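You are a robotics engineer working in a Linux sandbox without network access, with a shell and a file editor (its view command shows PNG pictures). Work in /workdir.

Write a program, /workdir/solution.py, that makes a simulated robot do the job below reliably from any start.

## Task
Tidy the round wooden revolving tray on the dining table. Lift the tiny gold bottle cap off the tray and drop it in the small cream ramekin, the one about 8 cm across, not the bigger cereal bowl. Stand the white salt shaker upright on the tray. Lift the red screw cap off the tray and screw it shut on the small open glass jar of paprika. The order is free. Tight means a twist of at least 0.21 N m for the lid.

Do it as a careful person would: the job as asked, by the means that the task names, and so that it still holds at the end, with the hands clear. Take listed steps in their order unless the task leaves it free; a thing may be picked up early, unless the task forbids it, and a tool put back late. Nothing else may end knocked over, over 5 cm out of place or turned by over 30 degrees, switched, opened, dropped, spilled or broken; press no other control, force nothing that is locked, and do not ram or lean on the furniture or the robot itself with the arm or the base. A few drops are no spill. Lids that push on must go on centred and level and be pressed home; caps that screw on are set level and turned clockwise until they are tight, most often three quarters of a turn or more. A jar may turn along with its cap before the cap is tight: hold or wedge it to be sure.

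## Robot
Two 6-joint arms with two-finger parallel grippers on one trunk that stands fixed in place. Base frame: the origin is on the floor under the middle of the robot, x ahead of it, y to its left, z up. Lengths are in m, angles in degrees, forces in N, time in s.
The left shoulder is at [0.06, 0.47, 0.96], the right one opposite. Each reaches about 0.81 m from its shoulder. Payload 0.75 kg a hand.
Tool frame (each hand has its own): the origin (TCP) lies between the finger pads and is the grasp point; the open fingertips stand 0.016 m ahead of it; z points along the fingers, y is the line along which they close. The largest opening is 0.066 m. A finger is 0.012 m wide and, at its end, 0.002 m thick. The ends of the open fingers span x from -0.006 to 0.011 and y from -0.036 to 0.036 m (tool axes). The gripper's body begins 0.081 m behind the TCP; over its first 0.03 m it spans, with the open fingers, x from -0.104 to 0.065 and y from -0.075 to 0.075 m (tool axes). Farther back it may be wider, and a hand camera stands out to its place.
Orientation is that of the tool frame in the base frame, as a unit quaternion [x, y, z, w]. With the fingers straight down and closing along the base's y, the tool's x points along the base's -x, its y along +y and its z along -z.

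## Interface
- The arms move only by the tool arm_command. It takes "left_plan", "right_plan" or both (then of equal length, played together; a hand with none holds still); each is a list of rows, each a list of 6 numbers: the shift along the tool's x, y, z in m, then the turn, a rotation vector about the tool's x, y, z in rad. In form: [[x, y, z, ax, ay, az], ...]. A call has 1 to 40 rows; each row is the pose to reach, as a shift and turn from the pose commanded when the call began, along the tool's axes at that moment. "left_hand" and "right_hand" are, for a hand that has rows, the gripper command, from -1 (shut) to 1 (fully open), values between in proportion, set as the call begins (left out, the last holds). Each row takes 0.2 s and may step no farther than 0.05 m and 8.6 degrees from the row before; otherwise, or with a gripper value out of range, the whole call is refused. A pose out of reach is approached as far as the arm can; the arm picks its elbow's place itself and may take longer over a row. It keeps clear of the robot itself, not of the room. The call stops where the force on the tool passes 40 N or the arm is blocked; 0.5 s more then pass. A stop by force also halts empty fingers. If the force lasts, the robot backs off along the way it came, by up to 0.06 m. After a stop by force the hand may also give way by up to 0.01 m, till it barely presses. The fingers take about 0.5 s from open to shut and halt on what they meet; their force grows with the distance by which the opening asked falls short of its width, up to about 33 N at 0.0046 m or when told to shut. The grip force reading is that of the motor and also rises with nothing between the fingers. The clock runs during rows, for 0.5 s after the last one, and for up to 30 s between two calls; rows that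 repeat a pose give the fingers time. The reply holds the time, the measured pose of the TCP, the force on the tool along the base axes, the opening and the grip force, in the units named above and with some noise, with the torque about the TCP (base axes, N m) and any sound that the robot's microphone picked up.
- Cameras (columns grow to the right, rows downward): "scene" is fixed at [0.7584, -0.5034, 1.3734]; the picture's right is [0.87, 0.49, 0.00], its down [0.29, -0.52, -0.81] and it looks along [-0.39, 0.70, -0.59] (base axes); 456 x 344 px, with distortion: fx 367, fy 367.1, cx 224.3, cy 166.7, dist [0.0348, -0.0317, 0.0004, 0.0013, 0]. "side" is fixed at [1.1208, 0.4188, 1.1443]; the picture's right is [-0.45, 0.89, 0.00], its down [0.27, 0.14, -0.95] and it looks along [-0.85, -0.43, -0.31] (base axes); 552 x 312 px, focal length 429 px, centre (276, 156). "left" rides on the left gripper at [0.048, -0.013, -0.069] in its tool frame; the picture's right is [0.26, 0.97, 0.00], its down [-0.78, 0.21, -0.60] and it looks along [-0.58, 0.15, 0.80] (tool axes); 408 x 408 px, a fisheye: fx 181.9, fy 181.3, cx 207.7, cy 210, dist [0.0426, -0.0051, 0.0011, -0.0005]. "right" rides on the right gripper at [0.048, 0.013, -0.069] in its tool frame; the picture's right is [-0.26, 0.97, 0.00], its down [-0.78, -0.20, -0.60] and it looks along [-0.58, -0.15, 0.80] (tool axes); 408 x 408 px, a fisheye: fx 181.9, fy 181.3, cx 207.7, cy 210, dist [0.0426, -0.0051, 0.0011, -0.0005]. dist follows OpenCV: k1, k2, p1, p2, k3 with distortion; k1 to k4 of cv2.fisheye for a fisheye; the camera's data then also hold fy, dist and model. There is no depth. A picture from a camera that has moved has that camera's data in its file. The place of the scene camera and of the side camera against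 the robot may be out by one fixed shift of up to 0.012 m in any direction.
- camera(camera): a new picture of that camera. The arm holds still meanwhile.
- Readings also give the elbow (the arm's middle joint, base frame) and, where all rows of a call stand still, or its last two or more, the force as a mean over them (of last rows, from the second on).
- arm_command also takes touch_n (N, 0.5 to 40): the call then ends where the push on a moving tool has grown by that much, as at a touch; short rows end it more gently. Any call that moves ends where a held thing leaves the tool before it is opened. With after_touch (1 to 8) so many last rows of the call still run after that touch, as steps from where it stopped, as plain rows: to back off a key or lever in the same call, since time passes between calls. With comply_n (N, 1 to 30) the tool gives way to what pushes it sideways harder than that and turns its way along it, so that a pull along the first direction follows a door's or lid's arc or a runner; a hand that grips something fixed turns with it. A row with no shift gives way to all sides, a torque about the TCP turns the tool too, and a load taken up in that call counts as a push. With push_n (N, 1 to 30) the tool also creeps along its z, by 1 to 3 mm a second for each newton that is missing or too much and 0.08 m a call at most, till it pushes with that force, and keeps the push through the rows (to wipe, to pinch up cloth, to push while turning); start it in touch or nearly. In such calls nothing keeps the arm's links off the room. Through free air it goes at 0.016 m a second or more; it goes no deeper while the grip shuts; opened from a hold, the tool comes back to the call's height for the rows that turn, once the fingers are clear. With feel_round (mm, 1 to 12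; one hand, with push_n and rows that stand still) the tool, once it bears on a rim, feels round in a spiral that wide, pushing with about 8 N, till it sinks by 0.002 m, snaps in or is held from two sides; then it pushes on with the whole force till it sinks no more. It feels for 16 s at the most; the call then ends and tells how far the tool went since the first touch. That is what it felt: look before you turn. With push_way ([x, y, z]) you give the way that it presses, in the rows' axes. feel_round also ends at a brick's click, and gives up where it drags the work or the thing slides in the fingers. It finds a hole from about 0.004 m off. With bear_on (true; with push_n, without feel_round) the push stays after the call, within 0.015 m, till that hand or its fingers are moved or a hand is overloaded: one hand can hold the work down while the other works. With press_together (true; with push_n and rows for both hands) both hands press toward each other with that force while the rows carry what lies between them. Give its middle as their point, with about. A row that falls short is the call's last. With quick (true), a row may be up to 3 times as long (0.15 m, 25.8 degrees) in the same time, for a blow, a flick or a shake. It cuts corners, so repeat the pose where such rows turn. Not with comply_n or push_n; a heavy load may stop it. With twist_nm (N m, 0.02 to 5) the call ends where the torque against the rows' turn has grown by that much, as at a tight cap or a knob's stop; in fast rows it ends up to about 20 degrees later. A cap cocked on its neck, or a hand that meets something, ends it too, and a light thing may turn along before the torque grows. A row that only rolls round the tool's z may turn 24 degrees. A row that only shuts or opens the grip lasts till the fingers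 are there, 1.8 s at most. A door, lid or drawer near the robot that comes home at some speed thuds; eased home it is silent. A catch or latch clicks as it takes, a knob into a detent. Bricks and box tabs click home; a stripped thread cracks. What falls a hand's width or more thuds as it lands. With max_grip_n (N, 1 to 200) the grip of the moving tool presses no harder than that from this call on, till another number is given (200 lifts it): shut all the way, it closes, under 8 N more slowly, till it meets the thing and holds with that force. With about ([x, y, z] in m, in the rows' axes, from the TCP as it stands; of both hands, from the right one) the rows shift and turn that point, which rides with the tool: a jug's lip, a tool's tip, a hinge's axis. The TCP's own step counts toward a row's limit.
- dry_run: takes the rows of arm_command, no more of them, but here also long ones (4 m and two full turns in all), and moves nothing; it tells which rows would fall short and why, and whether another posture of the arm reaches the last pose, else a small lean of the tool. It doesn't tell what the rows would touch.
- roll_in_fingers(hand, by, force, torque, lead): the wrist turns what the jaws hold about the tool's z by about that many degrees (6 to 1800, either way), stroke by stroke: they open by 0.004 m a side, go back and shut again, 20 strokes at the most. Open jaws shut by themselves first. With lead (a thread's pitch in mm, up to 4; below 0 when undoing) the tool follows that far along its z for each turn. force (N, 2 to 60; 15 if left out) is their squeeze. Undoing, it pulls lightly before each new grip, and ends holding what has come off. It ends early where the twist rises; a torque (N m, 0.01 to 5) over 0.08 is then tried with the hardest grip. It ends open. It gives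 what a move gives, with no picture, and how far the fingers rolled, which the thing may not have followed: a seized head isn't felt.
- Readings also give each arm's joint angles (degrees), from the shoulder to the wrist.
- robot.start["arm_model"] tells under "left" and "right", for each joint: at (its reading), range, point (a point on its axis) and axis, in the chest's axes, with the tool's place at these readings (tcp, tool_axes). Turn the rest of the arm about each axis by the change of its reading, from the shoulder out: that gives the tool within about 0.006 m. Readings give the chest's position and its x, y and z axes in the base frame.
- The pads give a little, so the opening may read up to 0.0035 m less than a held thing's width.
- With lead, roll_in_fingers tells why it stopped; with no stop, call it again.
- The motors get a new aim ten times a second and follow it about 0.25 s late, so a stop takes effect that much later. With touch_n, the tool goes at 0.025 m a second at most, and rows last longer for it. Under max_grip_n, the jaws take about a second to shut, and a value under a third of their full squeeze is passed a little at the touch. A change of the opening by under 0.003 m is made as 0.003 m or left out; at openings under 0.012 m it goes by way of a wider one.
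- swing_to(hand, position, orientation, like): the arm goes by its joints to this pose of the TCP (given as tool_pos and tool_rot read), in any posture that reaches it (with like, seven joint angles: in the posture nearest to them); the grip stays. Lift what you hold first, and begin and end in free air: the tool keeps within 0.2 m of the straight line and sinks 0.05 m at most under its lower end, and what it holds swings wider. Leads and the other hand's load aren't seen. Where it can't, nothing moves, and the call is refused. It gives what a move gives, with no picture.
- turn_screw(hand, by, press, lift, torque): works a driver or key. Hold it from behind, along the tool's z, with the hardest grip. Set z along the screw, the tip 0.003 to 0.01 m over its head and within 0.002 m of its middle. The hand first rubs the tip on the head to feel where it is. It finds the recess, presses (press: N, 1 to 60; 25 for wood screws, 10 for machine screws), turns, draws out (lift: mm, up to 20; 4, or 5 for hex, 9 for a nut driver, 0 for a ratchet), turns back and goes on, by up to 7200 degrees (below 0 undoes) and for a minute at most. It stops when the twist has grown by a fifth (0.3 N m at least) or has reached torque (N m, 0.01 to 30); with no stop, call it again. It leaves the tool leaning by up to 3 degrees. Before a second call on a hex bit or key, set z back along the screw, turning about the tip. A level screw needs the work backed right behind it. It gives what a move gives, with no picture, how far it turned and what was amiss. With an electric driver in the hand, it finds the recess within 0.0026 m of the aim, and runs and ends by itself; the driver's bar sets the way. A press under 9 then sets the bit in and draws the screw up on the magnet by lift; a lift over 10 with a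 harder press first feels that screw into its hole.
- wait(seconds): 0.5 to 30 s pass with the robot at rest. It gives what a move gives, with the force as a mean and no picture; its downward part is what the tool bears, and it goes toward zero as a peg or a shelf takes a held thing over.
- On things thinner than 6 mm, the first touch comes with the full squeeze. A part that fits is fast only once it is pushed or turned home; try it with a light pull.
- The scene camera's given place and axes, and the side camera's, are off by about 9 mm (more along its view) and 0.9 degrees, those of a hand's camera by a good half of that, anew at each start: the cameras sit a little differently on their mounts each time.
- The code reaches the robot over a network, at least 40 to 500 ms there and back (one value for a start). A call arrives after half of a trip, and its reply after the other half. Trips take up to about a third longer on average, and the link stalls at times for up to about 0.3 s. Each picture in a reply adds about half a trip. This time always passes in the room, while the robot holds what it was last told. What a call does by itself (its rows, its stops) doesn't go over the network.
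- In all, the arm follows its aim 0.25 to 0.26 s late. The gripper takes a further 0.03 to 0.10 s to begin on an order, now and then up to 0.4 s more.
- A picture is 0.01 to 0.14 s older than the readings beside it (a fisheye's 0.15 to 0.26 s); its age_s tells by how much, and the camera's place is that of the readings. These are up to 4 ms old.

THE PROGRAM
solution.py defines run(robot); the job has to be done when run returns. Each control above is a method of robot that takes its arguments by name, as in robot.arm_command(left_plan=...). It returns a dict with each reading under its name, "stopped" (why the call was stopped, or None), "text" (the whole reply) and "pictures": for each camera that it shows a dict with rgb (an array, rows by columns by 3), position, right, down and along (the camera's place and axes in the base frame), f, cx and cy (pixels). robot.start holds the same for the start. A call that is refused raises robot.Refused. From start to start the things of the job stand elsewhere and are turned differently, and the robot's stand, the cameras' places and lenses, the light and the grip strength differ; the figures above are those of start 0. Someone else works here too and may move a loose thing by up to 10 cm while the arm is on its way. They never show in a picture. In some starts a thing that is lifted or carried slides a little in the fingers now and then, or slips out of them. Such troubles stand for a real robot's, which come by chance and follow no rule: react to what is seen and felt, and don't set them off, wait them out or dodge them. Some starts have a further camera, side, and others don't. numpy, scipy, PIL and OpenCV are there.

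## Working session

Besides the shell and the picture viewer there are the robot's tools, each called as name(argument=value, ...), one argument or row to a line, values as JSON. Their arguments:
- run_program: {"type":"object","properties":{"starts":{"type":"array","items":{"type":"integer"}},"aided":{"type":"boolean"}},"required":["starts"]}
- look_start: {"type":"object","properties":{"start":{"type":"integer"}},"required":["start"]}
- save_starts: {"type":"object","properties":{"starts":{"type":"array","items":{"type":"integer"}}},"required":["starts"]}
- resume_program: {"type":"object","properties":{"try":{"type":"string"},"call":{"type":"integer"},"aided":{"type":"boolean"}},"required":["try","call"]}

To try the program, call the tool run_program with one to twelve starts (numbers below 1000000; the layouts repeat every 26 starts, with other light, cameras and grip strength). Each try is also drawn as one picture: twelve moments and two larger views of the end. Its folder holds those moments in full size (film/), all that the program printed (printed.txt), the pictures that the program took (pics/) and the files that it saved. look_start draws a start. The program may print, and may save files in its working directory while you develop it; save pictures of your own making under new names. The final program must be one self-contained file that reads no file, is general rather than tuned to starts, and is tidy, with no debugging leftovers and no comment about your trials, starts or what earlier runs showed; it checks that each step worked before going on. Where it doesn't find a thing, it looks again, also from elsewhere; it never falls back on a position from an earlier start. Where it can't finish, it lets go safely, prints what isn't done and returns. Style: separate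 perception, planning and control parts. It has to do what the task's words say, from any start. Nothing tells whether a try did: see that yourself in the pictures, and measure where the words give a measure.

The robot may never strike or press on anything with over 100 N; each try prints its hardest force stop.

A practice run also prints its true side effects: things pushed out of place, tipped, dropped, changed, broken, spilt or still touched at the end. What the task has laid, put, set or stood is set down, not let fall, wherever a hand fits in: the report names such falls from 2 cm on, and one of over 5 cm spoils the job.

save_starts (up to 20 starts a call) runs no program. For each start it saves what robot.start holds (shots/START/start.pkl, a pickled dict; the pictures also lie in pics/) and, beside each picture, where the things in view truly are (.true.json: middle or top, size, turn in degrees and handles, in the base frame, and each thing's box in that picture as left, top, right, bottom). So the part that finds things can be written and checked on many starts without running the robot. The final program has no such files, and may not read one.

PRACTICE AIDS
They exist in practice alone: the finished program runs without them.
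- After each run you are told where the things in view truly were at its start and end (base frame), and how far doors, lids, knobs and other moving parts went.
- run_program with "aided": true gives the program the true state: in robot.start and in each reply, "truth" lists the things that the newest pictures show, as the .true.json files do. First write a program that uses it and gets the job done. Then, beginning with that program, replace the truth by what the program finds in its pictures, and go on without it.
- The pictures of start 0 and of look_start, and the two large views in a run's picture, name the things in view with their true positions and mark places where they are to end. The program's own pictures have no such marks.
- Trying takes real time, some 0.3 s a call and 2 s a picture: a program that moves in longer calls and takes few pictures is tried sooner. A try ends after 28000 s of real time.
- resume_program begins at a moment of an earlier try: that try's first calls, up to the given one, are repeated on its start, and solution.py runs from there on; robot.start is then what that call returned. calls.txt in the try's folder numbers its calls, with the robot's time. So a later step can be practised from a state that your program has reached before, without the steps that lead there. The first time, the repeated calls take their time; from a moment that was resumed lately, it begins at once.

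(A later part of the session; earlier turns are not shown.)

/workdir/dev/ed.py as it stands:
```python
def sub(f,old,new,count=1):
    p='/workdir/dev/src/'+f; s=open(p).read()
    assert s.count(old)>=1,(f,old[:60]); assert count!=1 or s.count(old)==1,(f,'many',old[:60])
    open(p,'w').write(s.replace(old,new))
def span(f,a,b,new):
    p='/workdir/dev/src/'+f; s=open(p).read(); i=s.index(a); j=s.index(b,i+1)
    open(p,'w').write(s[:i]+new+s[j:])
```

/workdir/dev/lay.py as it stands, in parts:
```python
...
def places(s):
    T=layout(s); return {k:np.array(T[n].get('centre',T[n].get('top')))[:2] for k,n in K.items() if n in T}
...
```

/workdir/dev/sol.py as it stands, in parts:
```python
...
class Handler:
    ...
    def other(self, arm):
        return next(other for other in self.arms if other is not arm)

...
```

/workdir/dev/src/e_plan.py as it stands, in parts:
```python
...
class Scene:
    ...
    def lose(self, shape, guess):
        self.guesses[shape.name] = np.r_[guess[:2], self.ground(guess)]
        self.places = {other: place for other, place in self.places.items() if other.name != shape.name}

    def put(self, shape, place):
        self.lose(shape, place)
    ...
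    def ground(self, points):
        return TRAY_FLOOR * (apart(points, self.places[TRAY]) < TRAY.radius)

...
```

run_program(
  starts=[174,175,176,178],
  aided=true,
)

```text
start 174: the program ran to its end; ended at 221 s after 144 calls; force stops 0; side effects: salt shaker tipped; picture: runs/035_start174/film.png
truly, at the start (base frame, m): bottle cap middle [0.586, 0.079, 0.78], turned 90.0 degrees; ramekin middle [0.436, 0.296, 0.77], turned -105.0 degrees; salt shaker middle [0.583, -0.158, 0.791], turned 47.0 degrees; middle of the revolving tray top [0.578, 0.058, 0.777], turned 45.0 degrees; spice jar middle [0.33, 0.221, 0.8], turned -42.0 degrees; lid middle [0.494, 0.072, 0.786], turned 45.0 degrees; revolving tray top middle [0.578, 0.058, 0.772], turned to -0.0 degrees (shut 0.0, open 360.0)
truly, at the end (base frame, m): ramekin middle [0.436, 0.296, 0.77], turned -105.0 degrees; salt shaker middle [0.681, -0.224, 0.768], turned -162.0 degrees; middle of the revolving tray top [0.578, 0.058, 0.777], turned 45.0 degrees; spice jar middle [0.33, 0.221, 0.8], turned -42.0 degrees; revolving tray top middle [0.578, 0.058, 0.772], turned to -0.3 degrees (shut 0.0, open 360.0); mug middle [0.784, -0.201, 0.796], turned -115.0 degrees; lid middle [0.33, 0.289, 0.759], turned 23.0 degrees; sugar tin lid middle [0.96, 0.029, 0.831], turned 45.0 degrees; sugar tin middle [0.96, 0.029, 0.787], turned 45.0 degrees; blue dish cloth middle [0.621, 0.438, 0.751], its own corners [[0.843, 0.448, 0.751], [0.62, 0.652, 0.752], [0.41, 0.432, 0.751], [0.633, 0.227, 0.751]], 100% lying open
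truly, parts that move: revolving tray top turns from 0 (shut) to 360 (open) degrees: -0 at the start, -0.3 to 0.1 on the way, -0.3 at the end
[143] laid [0.681, -0.224, 0.768] 95 h-44
523, in spot
    self.scene.put(form, place)
    ~~~~~~~~~~~~~~^^^^^^^^^^^^^
  File "/workdir/dev/sol.py", line 853, in put
    self.lose(shape, place)
    ~~~~~~~~~^^^^^^^^^^^^^^
  File "/workdir/dev/sol.py", line 850, in lose
    self.guesses[shape.name] = np.r_[guess[:2], self.ground(guess)]
                                                ~~~~~~~~~~~^^^^^^^
  File "/workdir/dev/sol.py", line 860, in ground
    return TRAY_FLOOR * (apart(points, self.places[TRAY]) < TRAY.radius)
                                       ~~~~~~~~~~~^^^^^^
KeyError: Shape(name='tray', radius=0.165, height=0.04, edge=(0.027, 0.155), patch=(0.027, 0.14), tint=<function wooden at 0x7f9f33c55120>, convincing=0.25)

calls 145 pics 36 time 220

start 175: the program ran to its end; ended at 220 s after 147 calls; force stops 0; side effects: salt shaker tipped; picture: runs/035_start175/film.png
truly, at the start (base frame, m): bottle cap middle [0.534, -0.175, 0.78], turned -52.0 degrees; ramekin middle [0.572, 0.074, 0.77], turned 168.0 degrees; salt shaker middle [0.432, -0.359, 0.791], turned -30.0 degrees; middle of the revolving tray top [0.45, -0.16, 0.777], turned 0.0 degrees; spice jar middle [0.426, 0.036, 0.8], turned -63.0 degrees; lid middle [0.4, -0.09, 0.786], turned 0.0 degrees; revolving tray top middle [0.45, -0.16, 0.772], turned to -0.0 degrees (shut 0.0, open 360.0); sugar tin lid middle [0.7, -0.45, 0.831], turned 0.0 degrees; sugar tin middle [0.7, -0.45, 0.787], turned 0.0 degrees; mug middle [0.413, -0.696, 0.796], turned -160.0 degrees
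truly, at the end (base frame, m): bottle cap middle [0.572, 0.072, 0.759], turned 132.0 degrees; ramekin middle [0.572, 0.074, 0.77], turned 168.0 degrees; salt shaker middle [0.458, -0.492, 0.768], turned 8.0 degrees; middle of the revolving tray top [0.45, -0.16, 0.777], turned -2.0 degrees; spice jar middle [0.426, 0.036, 0.8], turned -63.0 degrees; revolving tray top middle [0.45, -0.16, 0.772], turned to -2.0 degrees (shut 0.0, open 360.0); lid middle [0.366, 0.071, 0.759], turned -30.0 degrees; blue dish cloth middle [0.749, -0.129, 0.751], its own corners [[0.913, -0.279, 0.751], [0.899, 0.023, 0.752], [0.595, 0.015, 0.751], [0.609, -0.287, 0.751]], 100% lying open; sugar tin lid middle [0.7, -0.45, 0.831], turned 0.0 degrees; sugar tin middle [0.7, -0.45, 0.787], turned 0.0 degrees
truly, parts that move: revolving tray top turns from 0 (shut) to 360 (open) degrees: -0 at the start, -2.4 to 0.6 on the way, -2 at the end
[146] laid [0.458, -0.492, 0.768] 95 h-81
523, in spot
    self.scene.put(form, place)
    ~~~~~~~~~~~~~~^^^^^^^^^^^^^
  File "/workdir/dev/sol.py", line 853, in put
    self.lose(shape, place)
    ~~~~~~~~~^^^^^^^^^^^^^^
  File "/workdir/dev/sol.py", line 850, in lose
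    self.guesses[shape.name] = np.r_[guess[:2], self.ground(guess)]
                                                ~~~~~~~~~~~^^^^^^^
  File "/workdir/dev/sol.py", line 860, in ground
    return TRAY_FLOOR * (apart(points, self.places[TRAY]) < TRAY.radius)
                                       ~~~~~~~~~~~^^^^^^
KeyError: Shape(name='tray', radius=0.165, height=0.04, edge=(0.027, 0.155), patch=(0.027, 0.14), tint=<function wooden at 0x7f45befb44a0>, convincing=0.25)

calls 148 pics 36 time 220

start 176: the program ran to its end; ended at 209 s after 140 calls; force stops 0; side effects: salt shaker tipped; salt shaker was let fall 3 cm into its place; picture: runs/035_start176/film.png
truly, at the start (base frame, m): bottle cap middle [0.563, 0.156, 0.78], turned 89.0 degrees; ramekin middle [0.334, 0.419, 0.77], turned -90.0 degrees; salt shaker middle [0.548, -0.122, 0.791], turned 38.0 degrees; middle of the revolving tray top [0.488, 0.148, 0.777], turned 45.0 degrees; spice jar middle [0.226, 0.32, 0.8], turned -18.0 degrees; lid middle [0.403, 0.163, 0.786], turned 45.0 degrees; revolving tray top middle [0.488, 0.148, 0.772], turned to -0.0 degrees (shut 0.0, open 360.0); blue dish cloth middle [0.621, 0.438, 0.751], its own corners [[0.843, 0.448, 0.751], [0.619, 0.652, 0.752], [0.41, 0.432, 0.751], [0.633, 0.228, 0.751]], 100% lying open
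truly, at the end (base frame, m): bottle cap middle [0.34, 0.417, 0.759], turned 106.0 degrees; ramekin middle [0.334, 0.419, 0.77], turned -90.0 degrees; salt shaker middle [0.611, -0.126, 0.768], turned 61.0 degrees; middle of the revolving tray top [0.488, 0.148, 0.777], turned 44.0 degrees; spice jar middle [0.226, 0.32, 0.8], turned -18.0 degrees; revolving tray top middle [0.488, 0.148, 0.772], turned to -0.7 degrees (shut 0.0, open 360.0); lid middle [0.298, 0.3, 0.759], turned 100.0 degrees; blue dish cloth middle [0.621, 0.438, 0.751], its own corners [[0.843, 0.448, 0.751], [0.619, 0.652, 0.752], [0.41, 0.432, 0.751], [0.633, 0.228, 0.751]], 100% lying open; sugar tin lid middle [0.87, 0.12, 0.831], turned 45.0 degrees; sugar tin middle [0.87, 0.12, 0.787], turned 45.0 degrees
truly, parts that move: revolving tray top turns from 0 (shut) to 360 (open) degrees: -0 at the start, -0.9 to -0 on the way, -0.7 at the end
[139] laid [0.611, -0.126, 0.768] 95 h-33
523, in spot
    self.scene.put(form, place)
    ~~~~~~~~~~~~~~^^^^^^^^^^^^^
  File "/workdir/dev/sol.py", line 853, in put
    self.lose(shape, place)
    ~~~~~~~~~^^^^^^^^^^^^^^
  File "/workdir/dev/sol.py", line 850, in lose
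    self.guesses[shape.name] = np.r_[guess[:2], self.ground(guess)]
                                                ~~~~~~~~~~~^^^^^^^
  File "/workdir/dev/sol.py", line 860, in ground
    return TRAY_FLOOR * (apart(points, self.places[TRAY]) < TRAY.radius)
                                       ~~~~~~~~~~~^^^^^^
KeyError: Shape(name='tray', radius=0.165, height=0.04, edge=(0.027, 0.155), patch=(0.027, 0.14), tint=<function wooden at 0x7f1e53ea04a0>, convincing=0.25)

calls 141 pics 36 time 209

start 178: the program ran to its end; ended at 259 s after 140 calls; force stops 0; side effects: salt shaker tipped; picture: runs/035_start178/film.png
truly, at the start (base frame, m): bottle cap middle [0.541, 0.077, 0.78], turned 121.0 degrees; ramekin middle [0.228, 0.326, 0.77], turned 147.0 degrees; salt shaker middle [0.573, -0.141, 0.791], turned 14.0 degrees; middle of the revolving tray top [0.484, 0.153, 0.777], turned 45.0 degrees; spice jar middle [0.341, 0.354, 0.8], turned 4.0 degrees; lid middle [0.399, 0.167, 0.786], turned 45.0 degrees; revolving tray top middle [0.484, 0.153, 0.772], turned to -0.0 degrees (shut 0.0, open 360.0); blue dish cloth middle [0.621, 0.438, 0.751], its own corners [[0.843, 0.448, 0.751], [0.619, 0.652, 0.752], [0.41, 0.432, 0.751], [0.633, 0.228, 0.751]], 100% lying open
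truly, at the end (base frame, m): bottle cap middle [0.229, 0.328, 0.759], turned 125.0 degrees; ramekin middle [0.228, 0.326, 0.77], turned 147.0 degrees; salt shaker middle [0.527, -0.1, 0.768], turned 104.0 degrees; middle of the revolving tray top [0.484, 0.153, 0.777], turned 46.0 degrees; spice jar middle [0.341, 0.354, 0.8], turned 4.0 degrees; revolving tray top middle [0.484, 0.153, 0.772], turned to 1.0 degrees (shut 0.0, open 360.0); lid middle [0.305, 0.417, 0.759], turned 47.0 degrees; blue dish cloth middle [0.621, 0.438, 0.751], its own corners [[0.843, 0.448, 0.751], [0.619, 0.652, 0.752], [0.41, 0.432, 0.751], [0.633, 0.228, 0.751]], 100% lying open; sugar tin lid middle [0.865, 0.124, 0.831], turned 45.0 degrees; sugar tin middle [0.865, 0.124, 0.787], turned 45.0 degrees
truly, parts that move: revolving tray top turns from 0 (shut) to 360 (open) degrees: -0 at the start, -0 to 2.2 on the way, 1 at the end
[139] laid [0.527, -0.1, 0.768] 95 h116
523, in spot
    self.scene.put(form, place)
    ~~~~~~~~~~~~~~^^^^^^^^^^^^^
  File "/workdir/dev/sol.py", line 853, in put
    self.lose(shape, place)
    ~~~~~~~~~^^^^^^^^^^^^^^
  File "/workdir/dev/sol.py", line 850, in lose
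    self.guesses[shape.name] = np.r_[guess[:2], self.ground(guess)]
                                                ~~~~~~~~~~~^^^^^^^
  File "/workdir/dev/sol.py", line 860, in ground
    return TRAY_FLOOR * (apart(points, self.places[TRAY]) < TRAY.radius)
                                       ~~~~~~~~~~~^^^^^^
KeyError: Shape(name='tray', radius=0.165, height=0.04, edge=(0.027, 0.155), patch=(0.027, 0.14), tint=<function wooden at 0x7efe112004a0>, convincing=0.25)

calls 141 pics 36 time 258
```

```bash
cd /workdir/dev; cat > /tmp/e.py <<'E'
from ed import *
sub('e_plan.py','''        self.places = {other: place for other, place in self.places.items() if other.name != shape.name}
        self.guesses[shape.name] = np.r_[guess[:2], self.ground(guess)]
''','''        self.guesses[shape.name] = np.r_[guess[:2], self.ground(guess)]
        self.places = {other: place for other, place in self.places.items() if other.name != shape.name}
''')
E
PYTHONPATH=/workdir/dev:$PYTHONPATH python3 /tmp/e.py; ./build.sh; grep -n -A3 "def lose" sol.py; cat ../solution.py; sed -i 's/\[-700:\]/[-350:]/' tracer.py
```

```text
848:    def lose(self, shape, guess):
849-        self.guesses[shape.name] = np.r_[guess[:2], self.ground(guess)]
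850-        self.places = {other: place for other, place in self.places.items() if other.name != shape.name}
851-
import sys; sys.path.insert(0,'/workdir/dev')
from exp4 import run
```

run_program(
  starts=[175,176,178,179],
  aided=true,
)

```text
start 175: the program ran to its end; ended at 318 s after 222 calls; force stops 0; side effects: none; picture: runs/036_start175/film.png
truly, at the start (base frame, m): bottle cap middle [0.534, -0.175, 0.78], turned -52.0 degrees; ramekin middle [0.572, 0.074, 0.77], turned 168.0 degrees; salt shaker middle [0.432, -0.359, 0.791], turned -30.0 degrees; middle of the revolving tray top [0.45, -0.16, 0.777], turned 0.0 degrees; spice jar middle [0.426, 0.036, 0.8], turned -63.0 degrees; lid middle [0.4, -0.09, 0.786], turned 0.0 degrees; revolving tray top middle [0.45, -0.16, 0.772], turned to -0.0 degrees (shut 0.0, open 360.0); sugar tin lid middle [0.7, -0.45, 0.831], turned 0.0 degrees; sugar tin middle [0.7, -0.45, 0.787], turned 0.0 degrees; mug middle [0.413, -0.696, 0.796], turned -160.0 degrees
truly, at the end (base frame, m): bottle cap middle [0.571, 0.073, 0.759], turned 45.0 degrees; ramekin middle [0.572, 0.074, 0.77], turned 168.0 degrees; salt shaker middle [0.457, -0.153, 0.818], turned 158.0 degrees; middle of the revolving tray top [0.45, -0.16, 0.777], turned 2.0 degrees; spice jar middle [0.426, 0.036, 0.8], turned -63.0 degrees; mug middle [0.413, -0.696, 0.796], turned -160.0 degrees
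truly, parts that move: revolving tray top turns from 0 (shut) to 360 (open) degrees: -0 at the start, -0 to 1.7 on the way, 1.7 at the end
47] T: the salt shaker has fallen over
[174] T: a move was stopped (right hand out of reach, approached as far as the arm can)
[176] T: a move was stopped (right hand out of reach, approached as far as the arm can)
[177] T: a move was stopped (right hand out of reach, approached as far as the arm can)
[178] T: a move was stopped (right hand out of reach, approached as far as the arm can)
[179] T: a move was stopped (right hand out of reach, approached as far as the arm can)
[180] T: a move was stopped (right hand out of reach, approached as far as the arm can)
[181] T: a move was stopped (right hand out of reach, approached as far as the arm can)
[182] T: a move was stopped (right hand out of reach, approached as far as the arm can)
[183] T: a move was stopped (right hand out of reach, approached as far as the arm can)
[184] T: a move was stopped (right hand out of reach, approached as far as the arm can)
[185] T: a move was stopped (right hand out of reach, approached as far as the arm can)
[186] T: a move was stopped (right hand out of reach, approached as far as the arm can)
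[187] T: a move was stopped (right hand out of reach, approached as far as the arm can)
[189] T: a move was stopped (right hand out of reach, approached as far as the arm can)
[190] T: a move was stopped (right hand out of reach, approached as far as the arm can)
[191] T: a move was stopped (right hand out of reach, approached as far as the arm can)
[193] T: a move was stopped (right hand out of reach, approached as far as the arm can)
[195] T: a move was stopped (right hand out of reach, approached as far as the arm can)
[196] T: a move was stopped (right hand out of reach, approached as far as the arm can)
[197] T: a move was stopped (right hand out of reach, approached as far as the arm can)
[199] T: a move was stopped (right hand out of reach, approached as far as the arm can)
[200] T: a move was stopped (right hand out of reach, approached as far as the arm can)
[202] T: a move was stopped (right hand out of reach, approached as far as the arm can)
[204] T: a move was stopped (right hand out of reach, approached as far as the arm can)
[205] T: a move was stopped (right hand out of reach, approached as far as the arm can)
[206] T: a move was stopped (right hand out of reach, approached as far as the arm can)
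Not done: shaker, because a move was stopped (right hand out of reach, approached as far as the arm can).
[223] -> False [0.457, -0.153, 0.818] 0
calls 223 pics 44 time 318

start 176: the program ran to its end; ended at 528 s after 354 calls; force stops 0; side effects: none; picture: runs/036_start176/film.png
truly, at the start (base frame, m): bottle cap middle [0.563, 0.156, 0.78], turned 89.0 degrees; ramekin middle [0.334, 0.419, 0.77], turned -90.0 degrees; salt shaker middle [0.548, -0.122, 0.791], turned 38.0 degrees; middle of the revolving tray top [0.488, 0.148, 0.777], turned 45.0 degrees; spice jar middle [0.226, 0.32, 0.8], turned -18.0 degrees; lid middle [0.403, 0.163, 0.786], turned 45.0 degrees; revolving tray top middle [0.488, 0.148, 0.772], turned to -0.0 degrees (shut 0.0, open 360.0); blue dish cloth middle [0.621, 0.438, 0.751], its own corners [[0.843, 0.448, 0.751], [0.619, 0.652, 0.752], [0.41, 0.432, 0.751], [0.633, 0.228, 0.751]], 100% lying open
truly, at the end (base frame, m): bottle cap middle [0.335, 0.416, 0.759], turned 120.0 degrees; ramekin middle [0.334, 0.419, 0.77], turned -90.0 degrees; salt shaker middle [0.501, 0.15, 0.818], turned 154.0 degrees; middle of the revolving tray top [0.488, 0.148, 0.777], turned 46.0 degrees; spice jar middle [0.226, 0.32, 0.8], turned -18.0 degrees; lid middle [0.3, 0.299, 0.759], turned 102.0 degrees; blue dish cloth middle [0.621, 0.438, 0.751], its own corners [[0.843, 0.448, 0.751], [0.619, 0.652, 0.752], [0.41, 0.432, 0.751], [0.633, 0.228, 0.751]], 100% lying open
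truly, parts that move: revolving tray top turns from 0 (shut) to 360 (open) degrees: -0 at the start, -0.7 to 3 on the way, 1 at the end
stopped (left hand out of reach, approached as far as the arm can)
[309] T: a move was stopped (left hand out of reach, approached as far as the arm can)
[311] T: a move was stopped (left hand out of reach, approached as far as the arm can)
[312] T: a move was stopped (left hand out of reach, approached as far as the arm can)
[313] T: a move was stopped (left hand out of reach, approached as far as the arm can)
[314] T: a move was stopped (left hand out of reach, approached as far as the arm can)
[315] T: a move was stopped (left hand out of reach, approached as far as the arm can)
[316] T: a move was stopped (left hand out of reach, approached as far as the arm can)
[317] T: a move was stopped (left hand out of reach, approached as far as the arm can)
[318] T: a move was stopped (left hand out of reach, approached as far as the arm can)
[319] T: a move was stopped (left hand out of reach, approached as far as the arm can)
[320] T: a move was stopped (left hand out of reach, approached as far as the arm can)
[321] T: a move was stopped (left hand out of reach, approached as far as the arm can)
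[322] T: a move was stopped (left hand out of reach, approached as far as the arm can)
[323] T: a move was stopped (left hand out of reach, approached as far as the arm can)
[324] T: a move was stopped (left hand out of reach, approached as far as the arm can)
[326] T: a move was stopped (left hand out of reach, approached as far as the arm can)
[327] T: a move was stopped (left hand out of reach, approached as far as the arm can)
[329] T: a move was stopped (left hand out of reach, approached as far as the arm can)
[330] T: a move was stopped (left hand out of reach, approached as far as the arm can)
[331] T: a move was stopped (left hand out of reach, approached as far as the arm can)
[333] T: a move was stopped (left hand out of reach, approached as far as the arm can)
[335] T: a move was stopped (left hand out of reach, approached as far as the arm can)
[336] T: a move was stopped (left hand out of reach, approached as far as the arm can)
[337] T: a move was stopped (left hand out of reach, approached as far as the arm can)
[339] T: a move was stopped (left hand out of reach, approached as far as the arm can)
[340] T: a move was stopped (left hand out of reach, approached as far as the arm can)
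Not done: shaker, because a move was stopped (left hand out of reach, approached as far as the arm can).
[341] -> False [0.49, 0.154, 0.832] 28
calls 355 pics 73 time 528

start 178: the program ran to its end; ended at 466 s after 257 calls; force stops 0; side effects: none; picture: runs/036_start178/film.png
truly, at the start (base frame, m): bottle cap middle [0.541, 0.077, 0.78], turned 121.0 degrees; ramekin middle [0.228, 0.326, 0.77], turned 147.0 degrees; salt shaker middle [0.573, -0.141, 0.791], turned 14.0 degrees; middle of the revolving tray top [0.484, 0.153, 0.777], turned 45.0 degrees; spice jar middle [0.341, 0.354, 0.8], turned 4.0 degrees; lid middle [0.399, 0.167, 0.786], turned 45.0 degrees; revolving tray top middle [0.484, 0.153, 0.772], turned to -0.0 degrees (shut 0.0, open 360.0); blue dish cloth middle [0.621, 0.438, 0.751], its own corners [[0.843, 0.448, 0.751], [0.619, 0.652, 0.752], [0.41, 0.432, 0.751], [0.633, 0.228, 0.751]], 100% lying open
truly, at the end (base frame, m): bottle cap middle [0.228, 0.33, 0.759], turned 140.0 degrees; ramekin middle [0.228, 0.326, 0.77], turned 147.0 degrees; salt shaker middle [0.493, 0.153, 0.818], turned -45.0 degrees; middle of the revolving tray top [0.484, 0.153, 0.777], turned 48.0 degrees; spice jar middle [0.341, 0.354, 0.8], turned 4.0 degrees; lid middle [0.375, 0.417, 0.759], turned -179.0 degrees
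truly, parts that move: revolving tray top turns from 0 (shut) to 360 (open) degrees: -0 at the start, -0 to 3 on the way, 2.6 at the end
[145] laid [0.531, -0.098, 0.768] 95 h116
[150] T: the salt shaker has fallen over
[192] -> True [0.451, 0.168, 0.818] 0
[213] laid [0.387, 0.231, 0.795] 95 h68
[217] T: the salt shaker has fallen over
[256] -> True [0.493, 0.153, 0.818] 0
calls 258 pics 59 time 466

start 179: the program ran to its end; ended at 951 s after 536 calls; force stops 0; side effects: salt shaker tipped; picture: runs/036_start179/film.png
truly, at the start (base frame, m): bottle cap middle [0.488, 0.284, 0.78], turned -149.0 degrees; ramekin middle [0.318, 0.39, 0.77], turned 67.0 degrees; salt shaker middle [0.568, -0.067, 0.791], turned -108.0 degrees; middle of the revolving tray top [0.476, 0.16, 0.777], turned 45.0 degrees; spice jar middle [0.219, 0.329, 0.8], turned 161.0 degrees; lid middle [0.391, 0.175, 0.786], turned 45.0 degrees; revolving tray top middle [0.476, 0.16, 0.772], turned to -0.0 degrees (shut 0.0, open 360.0); blue dish cloth middle [0.621, 0.438, 0.751], its own corners [[0.843, 0.448, 0.751], [0.62, 0.652, 0.752], [0.41, 0.432, 0.751], [0.633, 0.227, 0.751]], 100% lying open
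truly, at the end (base frame, m): bottle cap middle [0.313, 0.389, 0.759], turned -74.0 degrees; ramekin middle [0.318, 0.39, 0.77], turned 67.0 degrees; salt shaker middle [0.662, 0.041, 0.768], turned 31.0 degrees; middle of the revolving tray top [0.476, 0.16, 0.777], turned 44.0 degrees; spice jar middle [0.219, 0.329, 0.8], turned 161.0 degrees; lid middle [0.286, 0.302, 0.759], turned 103.0 degrees
truly, parts that move: revolving tray top turns from 0 (shut) to 360 (open) degrees: -0 at the start, -0.7 to 0.1 on the way, -0.7 at the end
[138] laid [0.662, 0.041, 0.768] 95 h-21
[188] T: the salt shaker is not to be seen
[237] T: the salt shaker is not to be seen
[287] T: the salt shaker is not to be seen
[337] T: the salt shaker is not to be seen
[387] T: the salt shaker is not to be seen
[436] T: the salt shaker is not to be seen
[487] T: the salt shaker is not to be seen
[536] T: the salt shaker is not to be seen
Not done: shaker, because the salt shaker is not to be seen.
[537] -> False [0.662, 0.041, 0.768] 95
calls 537 pics 243 time 951
```

```bash
cd /workdir; ls; ls dev dev/src; wc -l dev/src/*; cat solution.py; cat dev/build.sh; cat dev/devsol.py; ls runs | tail -20
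```

```text
dev
pics
runs
shots
solution.py
start0
dev:
__pycache__
beside.py
build.sh
colours.py
crop.py
devsol.py
ds.py
ed.py
epi.py
errfit.py
exp.py
exp2.py
exp3.py
exp4.py
fallen.py
geo.py
h2.py
h3.py
holdmap.py
jt.py
kin0.py
lag.py
lag2.py
lay.py
lib0.py
mont.py
ortho.py
pecks.py
plantest.py
rec.py
replay.py
rescuetest.py
rimtest.py
s1.png
s2.png
seats.py
sfm.py
sfm_005_start1.pkl
sfm_005_start28.pkl
sfm_005_start7.pkl
sheet.py
sol.py
sol_019.py
sol_020.py
src
src_020
src_026
src_034
study.py
summary.py
survey2.py
survtest.py
tl.py
tr.sh
tracer.py

dev/src:
a_head.py
b_geom.py
c_cam.py
d_find.py
e_plan.py
f_ctrl.py
g_job.py
    28 dev/src/a_head.py
   128 dev/src/b_geom.py
   184 dev/src/c_cam.py
   244 dev/src/d_find.py
   567 dev/src/e_plan.py
   282 dev/src/f_ctrl.py
   626 dev/src/g_job.py
  2059 total
import sys; sys.path.insert(0,'/workdir/dev')
from exp4 import run
#!/bin/bash
cd /workdir/dev; cat src/*.py > sol.py; python3 -c "import sol"
import sys; sys.path.insert(0,'/workdir/dev')
import sol, tracer
def run(robot):
    tracer.traced(sol,robot)
034_start156
034_start157
034_start158
034_start160
034_start162
034_start166
034_start168
034_start169
034_start170
034_start171
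034_start172
034_start173
035_start174
035_start175
035_start176
035_start178
036_start175
036_start176
036_start178
036_start179
```

```bash
cd /workdir; cat dev/src/a_head.py dev/src/b_geom.py dev/src/c_cam.py
```

```text
"""Tidy the revolving tray: bottle cap into the ramekin, red cap onto the jar, salt shaker onto the tray.

Lengths are in metres and angles in radians. Poses are 4 x 4 matrices in the table frame: the
robot's base frame, raised so that the table top is z = 0.
"""
import contextlib
import functools
import itertools
from collections import Counter
from typing import Callable, NamedTuple

import cv2
import numpy as np
from scipy.spatial.transform import Rotation

SIDES = ("left", "right")
UP = np.array([0.0, 0.0, 1.0])
DEG = np.pi / 180


class Trouble(Exception):
    """A step could not be done."""


class ForceStop(Trouble):
    """The robot stopped a move because of the force that it read."""


# ======================================================================================
# Geometry
# ======================================================================================

def unit(v):
    return v / np.maximum(np.linalg.norm(v, axis=-1, keepdims=True), 1e-12)


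def wrap(angle):
    return (angle + np.pi) % (2 * np.pi) - np.pi


def turn(rotvec):
    return cv2.Rodrigues(np.asarray(rotvec, float))[0]


def rotvec_of(matrix):
    return Rotation.from_matrix(matrix).as_rotvec()


def make_pose(position, rotation=np.eye(3)):
    pose = np.eye(4)
    pose[:3, :3], pose[:3, 3] = rotation, position
    return pose


def inverse(pose):
    return make_pose(-pose[:3, :3].T @ pose[:3, 3], pose[:3, :3].T)


def carry(pose, points):
    return np.asarray(points, float) @ pose[:3, :3].T + pose[:3, 3]


def raised(pose, height):
    return make_pose(height * UP) @ pose


def apart(first, second):
    """The distance between points as seen from above."""
    return np.linalg.norm(np.asarray(first)[..., :2] - np.asarray(second)[..., :2], axis=-1)


def heading(origin, point):
    """The direction from origin to point as seen from above."""
    return np.arctan2(point[1] - origin[1], point[0] - origin[0])


def spokes(angles):
    return np.stack([np.cos(angles), np.sin(angles), np.zeros_like(angles)], -1)


def circle(middle, radius):
    """Points on a level circle."""
    return middle + radius * spokes(np.linspace(0, 2 * np.pi, 12 + int(radius * 800), endpoint=False))


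def swivel(pivot, rotvec):
    """The motion that turns by rotvec about the point pivot."""
    rotation = turn(rotvec)
    return make_pose(pivot - rotation @ pivot, rotation)


def between(start, end):
    """The shift and rotation vector, along the table frame's axes, from one pose to another."""
    return np.r_[end[:3, 3] - start[:3, 3], rotvec_of(end[:3, :3] @ start[:3, :3].T)]


def nudged(pose, step):
    return make_pose(pose[:3, 3] + step[:3], turn(step[3:]) @ pose[:3, :3])


def from_axes(axes):
    """The rotation nearest to three rounded axes."""
    u, _, vt = np.linalg.svd(np.array(axes, float).T)
    return u @ vt


class Chain:
    """The kinematics of one arm, in the base frame."""

    def __init__(self, model, chest):
        real = [i for i, axis in enumerate(model["axis"]) if any(axis)]
        self.index = real
        self.rest = np.array(model["at"])[real] * DEG
        self.points = np.array(model["point"])[real] + chest
        self.axes = unit(np.array(model["axis"])[real])
        self.tool = make_pose(np.array(model["tcp"]) + chest, from_axes(model["tool_axes"]))
        self.shoulder = self.points[1]
        self.hand_length = np.linalg.norm(self.tool[:3, 3] - self.points[4])
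        self.upper_arm, self.forearm = np.linalg.norm(np.diff(self.points[[1, 2, 4]], axis=0), axis=1)
        elbow = self.points[2] - self.shoulder
        slope = np.arctan2(elbow[2], elbow @ np.cross(self.axes[1], UP))
        self.least_slope = slope + self.rest[1] - model["range"][real[1]][1] * DEG    # of the upper arm

    def forward(self, angles):
        """The tool's pose, the joints' places and the joints' axes."""
        motion, points, axes = np.eye(4), [], []
        for point, axis, angle in zip(self.points, self.axes, angles - self.rest):
            points.append(carry(motion, point))
            axes.append(motion[:3, :3] @ axis)
            motion = motion @ swivel(point, axis * angle)
        return motion @ self.tool, np.array(points), np.array(axes)

    def slopes(self, angles):
        """The tool's pose, and how it shifts and turns with each joint."""
        tool, points, axes = self.forward(angles)
        return tool, np.vstack([np.cross(axes, tool[:3, 3] - points).T, axes.T])

    def solve(self, pose, angles):
        """The joint angles near the given ones that bring the tool to pose."""
        for _ in range(40):
            tool, slopes = self.slopes(angles)
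            error = between(tool, pose)
            if np.abs(error).max() < 1e-5:
                break
            step = np.linalg.solve(slopes.T @ slopes + 1e-5 * np.eye(6), slopes.T @ error)
            angles = angles + step / max(1.0, np.abs(step).max() / 0.3)
        return angles

    def blend(self, pose, angles):
        """The joint angles that best agree with a rounded reading of the pose and of the angles."""
        tool, slopes = self.slopes(angles)
        weight = np.repeat([1 / 0.0001, 1 / (0.07 * DEG)], 3) ** 2
        normal = slopes.T @ (slopes * weight[:, None]) + np.eye(6) / (0.035 * DEG) ** 2
        return angles + np.linalg.solve(normal, slopes.T @ (weight * between(tool, pose)))


# ======================================================================================
# Perception: cameras and calibration
# ======================================================================================

class View:
    """A picture with its camera's lens and place."""

    FINGER_TIP = np.array([(x, y, 0.018) for x in (-0.004, 0.005) for y in (-0.002, 0.005)])
    FINGER_ROOT = np.array([(x, y, -0.055) for x in (-0.026, 0.025) for y in (-0.001, 0.04)])

    def __init__(self, picture):
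        self.rgb = np.ascontiguousarray(picture["rgb"])
        self.pose = make_pose(picture["position"], from_axes([picture[k] for k in ("right", "down", "along")]))
        self.focal = np.array([picture["f"], picture.get("fy", picture["f"])], float)
        self.centre = np.array([picture["cx"], picture["cy"]], float)
        self.fisheye = picture.get("model") == "fisheye"
        self.dist = np.array(picture.get("dist", np.zeros(5)), float)
        self.clear = np.ones(self.rgb.shape[:2], np.uint8)    # 1 where the hand hides nothing

    @property
    def eye(self):
        return self.pose[:3, 3]

    def _bend(self, angle):
        return 1 + sum(k * angle ** (2 * i + 2) for i, k in enumerate(self.dist))

    def project(self, points):
        local = (np.asarray(points, float) - self.eye) @ self.pose[:3, :3]
        if self.fisheye:
            radius = np.hypot(local[..., 0], local[..., 1]) + 1e-12
            angle = np.minimum(np.arctan2(radius, local[..., 2]), 1.6)
            flat = local[..., :2] * (angle * self._bend(angle) / radius)[..., None]
        else:
            k1, k2, p1, p2, k3 = self.dist
            x, y = np.moveaxis(np.clip(local[..., :2] / np.maximum(local[..., 2:], 1e-6), -1.2, 1.2), -1, 0)
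            r2 = x * x + y * y
            gain = 1 + r2 * (k1 + r2 * (k2 + r2 * k3))
            flat = np.stack([x * gain + 2 * p1 * x * y + p2 * (r2 + 2 * x * x),
                             y * gain + p1 * (r2 + 2 * y * y) + 2 * p2 * x * y], -1)
        return flat * self.focal + self.centre

    def bearings(self, pixels):
        """Unit rays through the pixels of a hand camera, along the camera's own axes."""
        flat = (np.asarray(pixels, float) - self.centre) / self.focal
        angle = bent = np.linalg.norm(flat, axis=-1, keepdims=True) + 1e-12
        for _ in range(8):
            angle = bent / self._bend(angle)
        return np.concatenate([flat * np.sin(angle) / bent, np.cos(angle)], -1)

    def hide_hand(self, tool, gap, loaded):
        """Blanks out a hand camera's dark border, its own hand and, if loaded, a small thing between the fingers."""
        rays = self.bearings(np.moveaxis(np.indices(self.clear.shape)[::-1], 0, -1))
        self.clear[(rays[..., 2] < 0.47) | (rays @ self.pose[:3, :3].T @ tool[:3, 2] < 0.25)] = 0
        share = np.linspace(0, 1, 30)[:, None, None]
        finger = (1 - share) * self.FINGER_TIP + share * self.FINGER_ROOT + (0, gap / 2, 0)
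        pieces = [piece * (1, mirror, 1) for piece in np.hstack([finger[:-1], finger[1:]]) for mirror in (1, -1)]
        if loaded:
            pieces.append(np.vstack([circle(height * UP, gap / 2 + 0.003) for height in (gap - 0.042, 0.018)]))
        for piece in pieces:
            corners = np.round(self.project(carry(tool, piece))).astype(np.int32)
            cv2.fillConvexPoly(self.clear, cv2.convexHull(corners), 0)

    def sample(self, points):
        """The colours seen at a grid of points, and whether each is in clear view."""
        columns, rows = np.moveaxis(self.project(points).astype(np.float32), -1, 0)
        return (cv2.remap(self.rgb, columns, rows, cv2.INTER_LINEAR),
                cv2.remap(self.clear, columns, rows, cv2.INTER_NEAREST).astype(np.float32))


class Calibration:
    """What the readings get wrong: each joint's zero, each hand camera's mount, the table's height.

    Features matched between the hand cameras' pictures must be seen along rays that meet, and
    those on the table top must meet in one level plane.
    """

    SPREAD = np.r_[np.tile([2 * DEG] * 6 + [0.004] * 3 + [0.35 * DEG] * 3, 2), 0.01]
    USUAL_TABLE_HEIGHT = 0.75

    def __init__(self, chains):
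        self.chains = chains
        self.values = np.zeros(len(self.SPREAD))
        self.length_errors = dict.fromkeys(SIDES, 0.0)              # how much longer each hand has proved by touch
        self.level_errors = {side: np.zeros(3) for side in SIDES}   # how far off each is reckoned when it is held level

    def _of(self, side):
        return self.values[12 * SIDES.index(side):][:12]

    def zeros(self, side):
        return self._of(side)[:6]

    @property
    def table(self):
        """The table frame's origin in the base frame."""
        return (self.USUAL_TABLE_HEIGHT + self.values[-1]) * UP

    def felt(self, side, error):
        """Takes in that the fingertips, at a touch, were reckoned too high by error."""
        self.length_errors[side] = np.clip(self.length_errors[side] + error, -0.012, 0.012)

    def _shift(self, side, pose):
        return self.table + self.level_errors[side] * (1 - pose[2, 2] ** 2)

    def _hand_pose(self, side, angles):
        pose = self.chains[side].forward(angles + self.zeros(side))[0]
        return make_pose(-self._shift(side, pose)) @ pose

    def tool_pose(self, side, angles):
        return self._hand_pose(side, angles) @ make_pose(self.length_errors[side] * UP)

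    def chain_pose(self, side, pose):
        """Where the arm's chain ends, in the base frame, when the tool truly stands at pose."""
        return make_pose(self._shift(side, pose)) @ pose @ make_pose(-self.length_errors[side] * UP)

    def camera_pose(self, side, angles, read_pose):
        mount = inverse(self.chains[side].forward(angles)[0]) @ read_pose
        return self._hand_pose(side, angles) @ nudged(mount, self._of(side)[6:])

    def fit(self, shots):
        """Fits to shots, a list of (side, joint angles, view as read); gives the agreeing matches' count."""
        features = [self._features(view) for _, _, view in shots]
        for gate, scales in ((0.2, (0.06, 0.04, 0.02, 0.01, 0.006, 0.004, 0.003)), (0.02, (0.003,) + (0.002,) * 5)):
            matches = self._match(features, self._poses(shots), gate)
            for scale in scales:
                self._improve(shots, matches, scale, with_table=gate < 0.1)
        return int((np.abs(self._misfit(shots, matches)[0]) < 0.004).sum())

    def _poses(self, shots):
        return np.array([self.camera_pose(side, angles, view.pose) for side, angles, view in shots])

    @staticmethod
    def _features(view):
        lit = (cv2.medianBlur(view.rgb.max(2), 9) > 60).astype(np.uint8)
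        sift = cv2.SIFT_create(1200, contrastThreshold=0.008, edgeThreshold=8, enable_precise_upscale=True)
        points, looks = sift.detectAndCompute(cv2.cvtColor(view.rgb, cv2.COLOR_RGB2GRAY),
                                              cv2.erode(lit, np.ones((7, 7), np.uint8)))
        if len(points) < 2:
            return np.zeros((0, 3)), np.zeros((0, 128))
        return view.bearings([p.pt for p in points]), np.sqrt(looks / looks.sum(1, keepdims=True))

    @staticmethod
    def _match(features, poses, gate):
        found = [np.zeros((0, 8))]
        for i, j in itertools.combinations(range(len(poses)), 2):
            (rays_i, looks_i), (rays_j, looks_j) = features[i], features[j]
            if not (len(rays_i) and len(rays_j)):
                continue
            planes = unit(np.cross(rays_i @ poses[i, :3, :3].T, poses[j, :3, 3] - poses[i, :3, 3]))
            unlike = np.sqrt(np.maximum(0, 2 - 2 * looks_i @ looks_j.T))
            unlike[np.abs(planes @ poses[j, :3, :3] @ rays_j.T) > gate] = 9
            best, second = np.partition(unlike, 1, axis=1)[:, :2].T
            mate = unlike.argmin(1)
            keep = (best < 0.8 * second) & (best < 0.45) & (unlike.argmin(0)[mate] == np.arange(len(mate)))
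            keep &= np.linalg.norm(rays_i - rays_j[mate], axis=1) > 0.02    # else it rides with the hand
            found.append(np.c_[np.tile([i, j], (keep.sum(), 1)), rays_i[keep], rays_j[mate[keep]]])
        return np.vstack(found)

    def _misfit(self, shots, matches):
        """For each match, as angles: by how much its rays miss each other, and miss on the table top."""
        poses = self._poses(shots)
        first, second = poses[matches[:, 0].astype(int)], poses[matches[:, 1].astype(int)]
        u = np.einsum("nij,nj->ni", first[:, :3, :3], matches[:, 2:5])
        v = np.einsum("nij,nj->ni", second[:, :3, :3], matches[:, 5:8])
        base = second[:, :3, 3] - first[:, :3, 3]
        across_u, across_v = np.cross(base, u), np.cross(base, v)
        miss = (across_u * v).sum(1) / np.sqrt((across_u ** 2 + across_v ** 2).sum(1) + 1e-12)
        on_table = u * (first[:, 2, 3] / np.maximum(-u[:, 2], 1e-3))[:, None]
        along = (np.cross(unit(on_table - base), v) * unit(across_u)).sum(1) / 2
        return miss, np.where((u[:, 2] < -0.5) & (v[:, 2] < -0.5), along, 1.0)

    def _improve(self, shots, matches, scale, with_table):
        misfit = np.concatenate(self._misfit(shots, matches))
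        weight = 1 / (1 + (misfit / scale) ** 2) ** 2
        weight[len(matches):] *= weight[:len(matches)] * with_table
        weight /= (3 * scale) ** 2
        slopes = np.zeros((len(misfit), len(self.values)))
        for k in range(len(self.values)):
            self.values[k] += 1e-6
            slopes[:, k] = (np.concatenate(self._misfit(shots, matches)) - misfit) / 1e-6
            self.values[k] -= 1e-6
        normal = slopes.T @ (slopes * weight[:, None]) + np.diag(self.SPREAD ** -2)
        self.values -= np.linalg.solve(normal, slopes.T @ (weight * misfit) + self.values / self.SPREAD ** 2)
```

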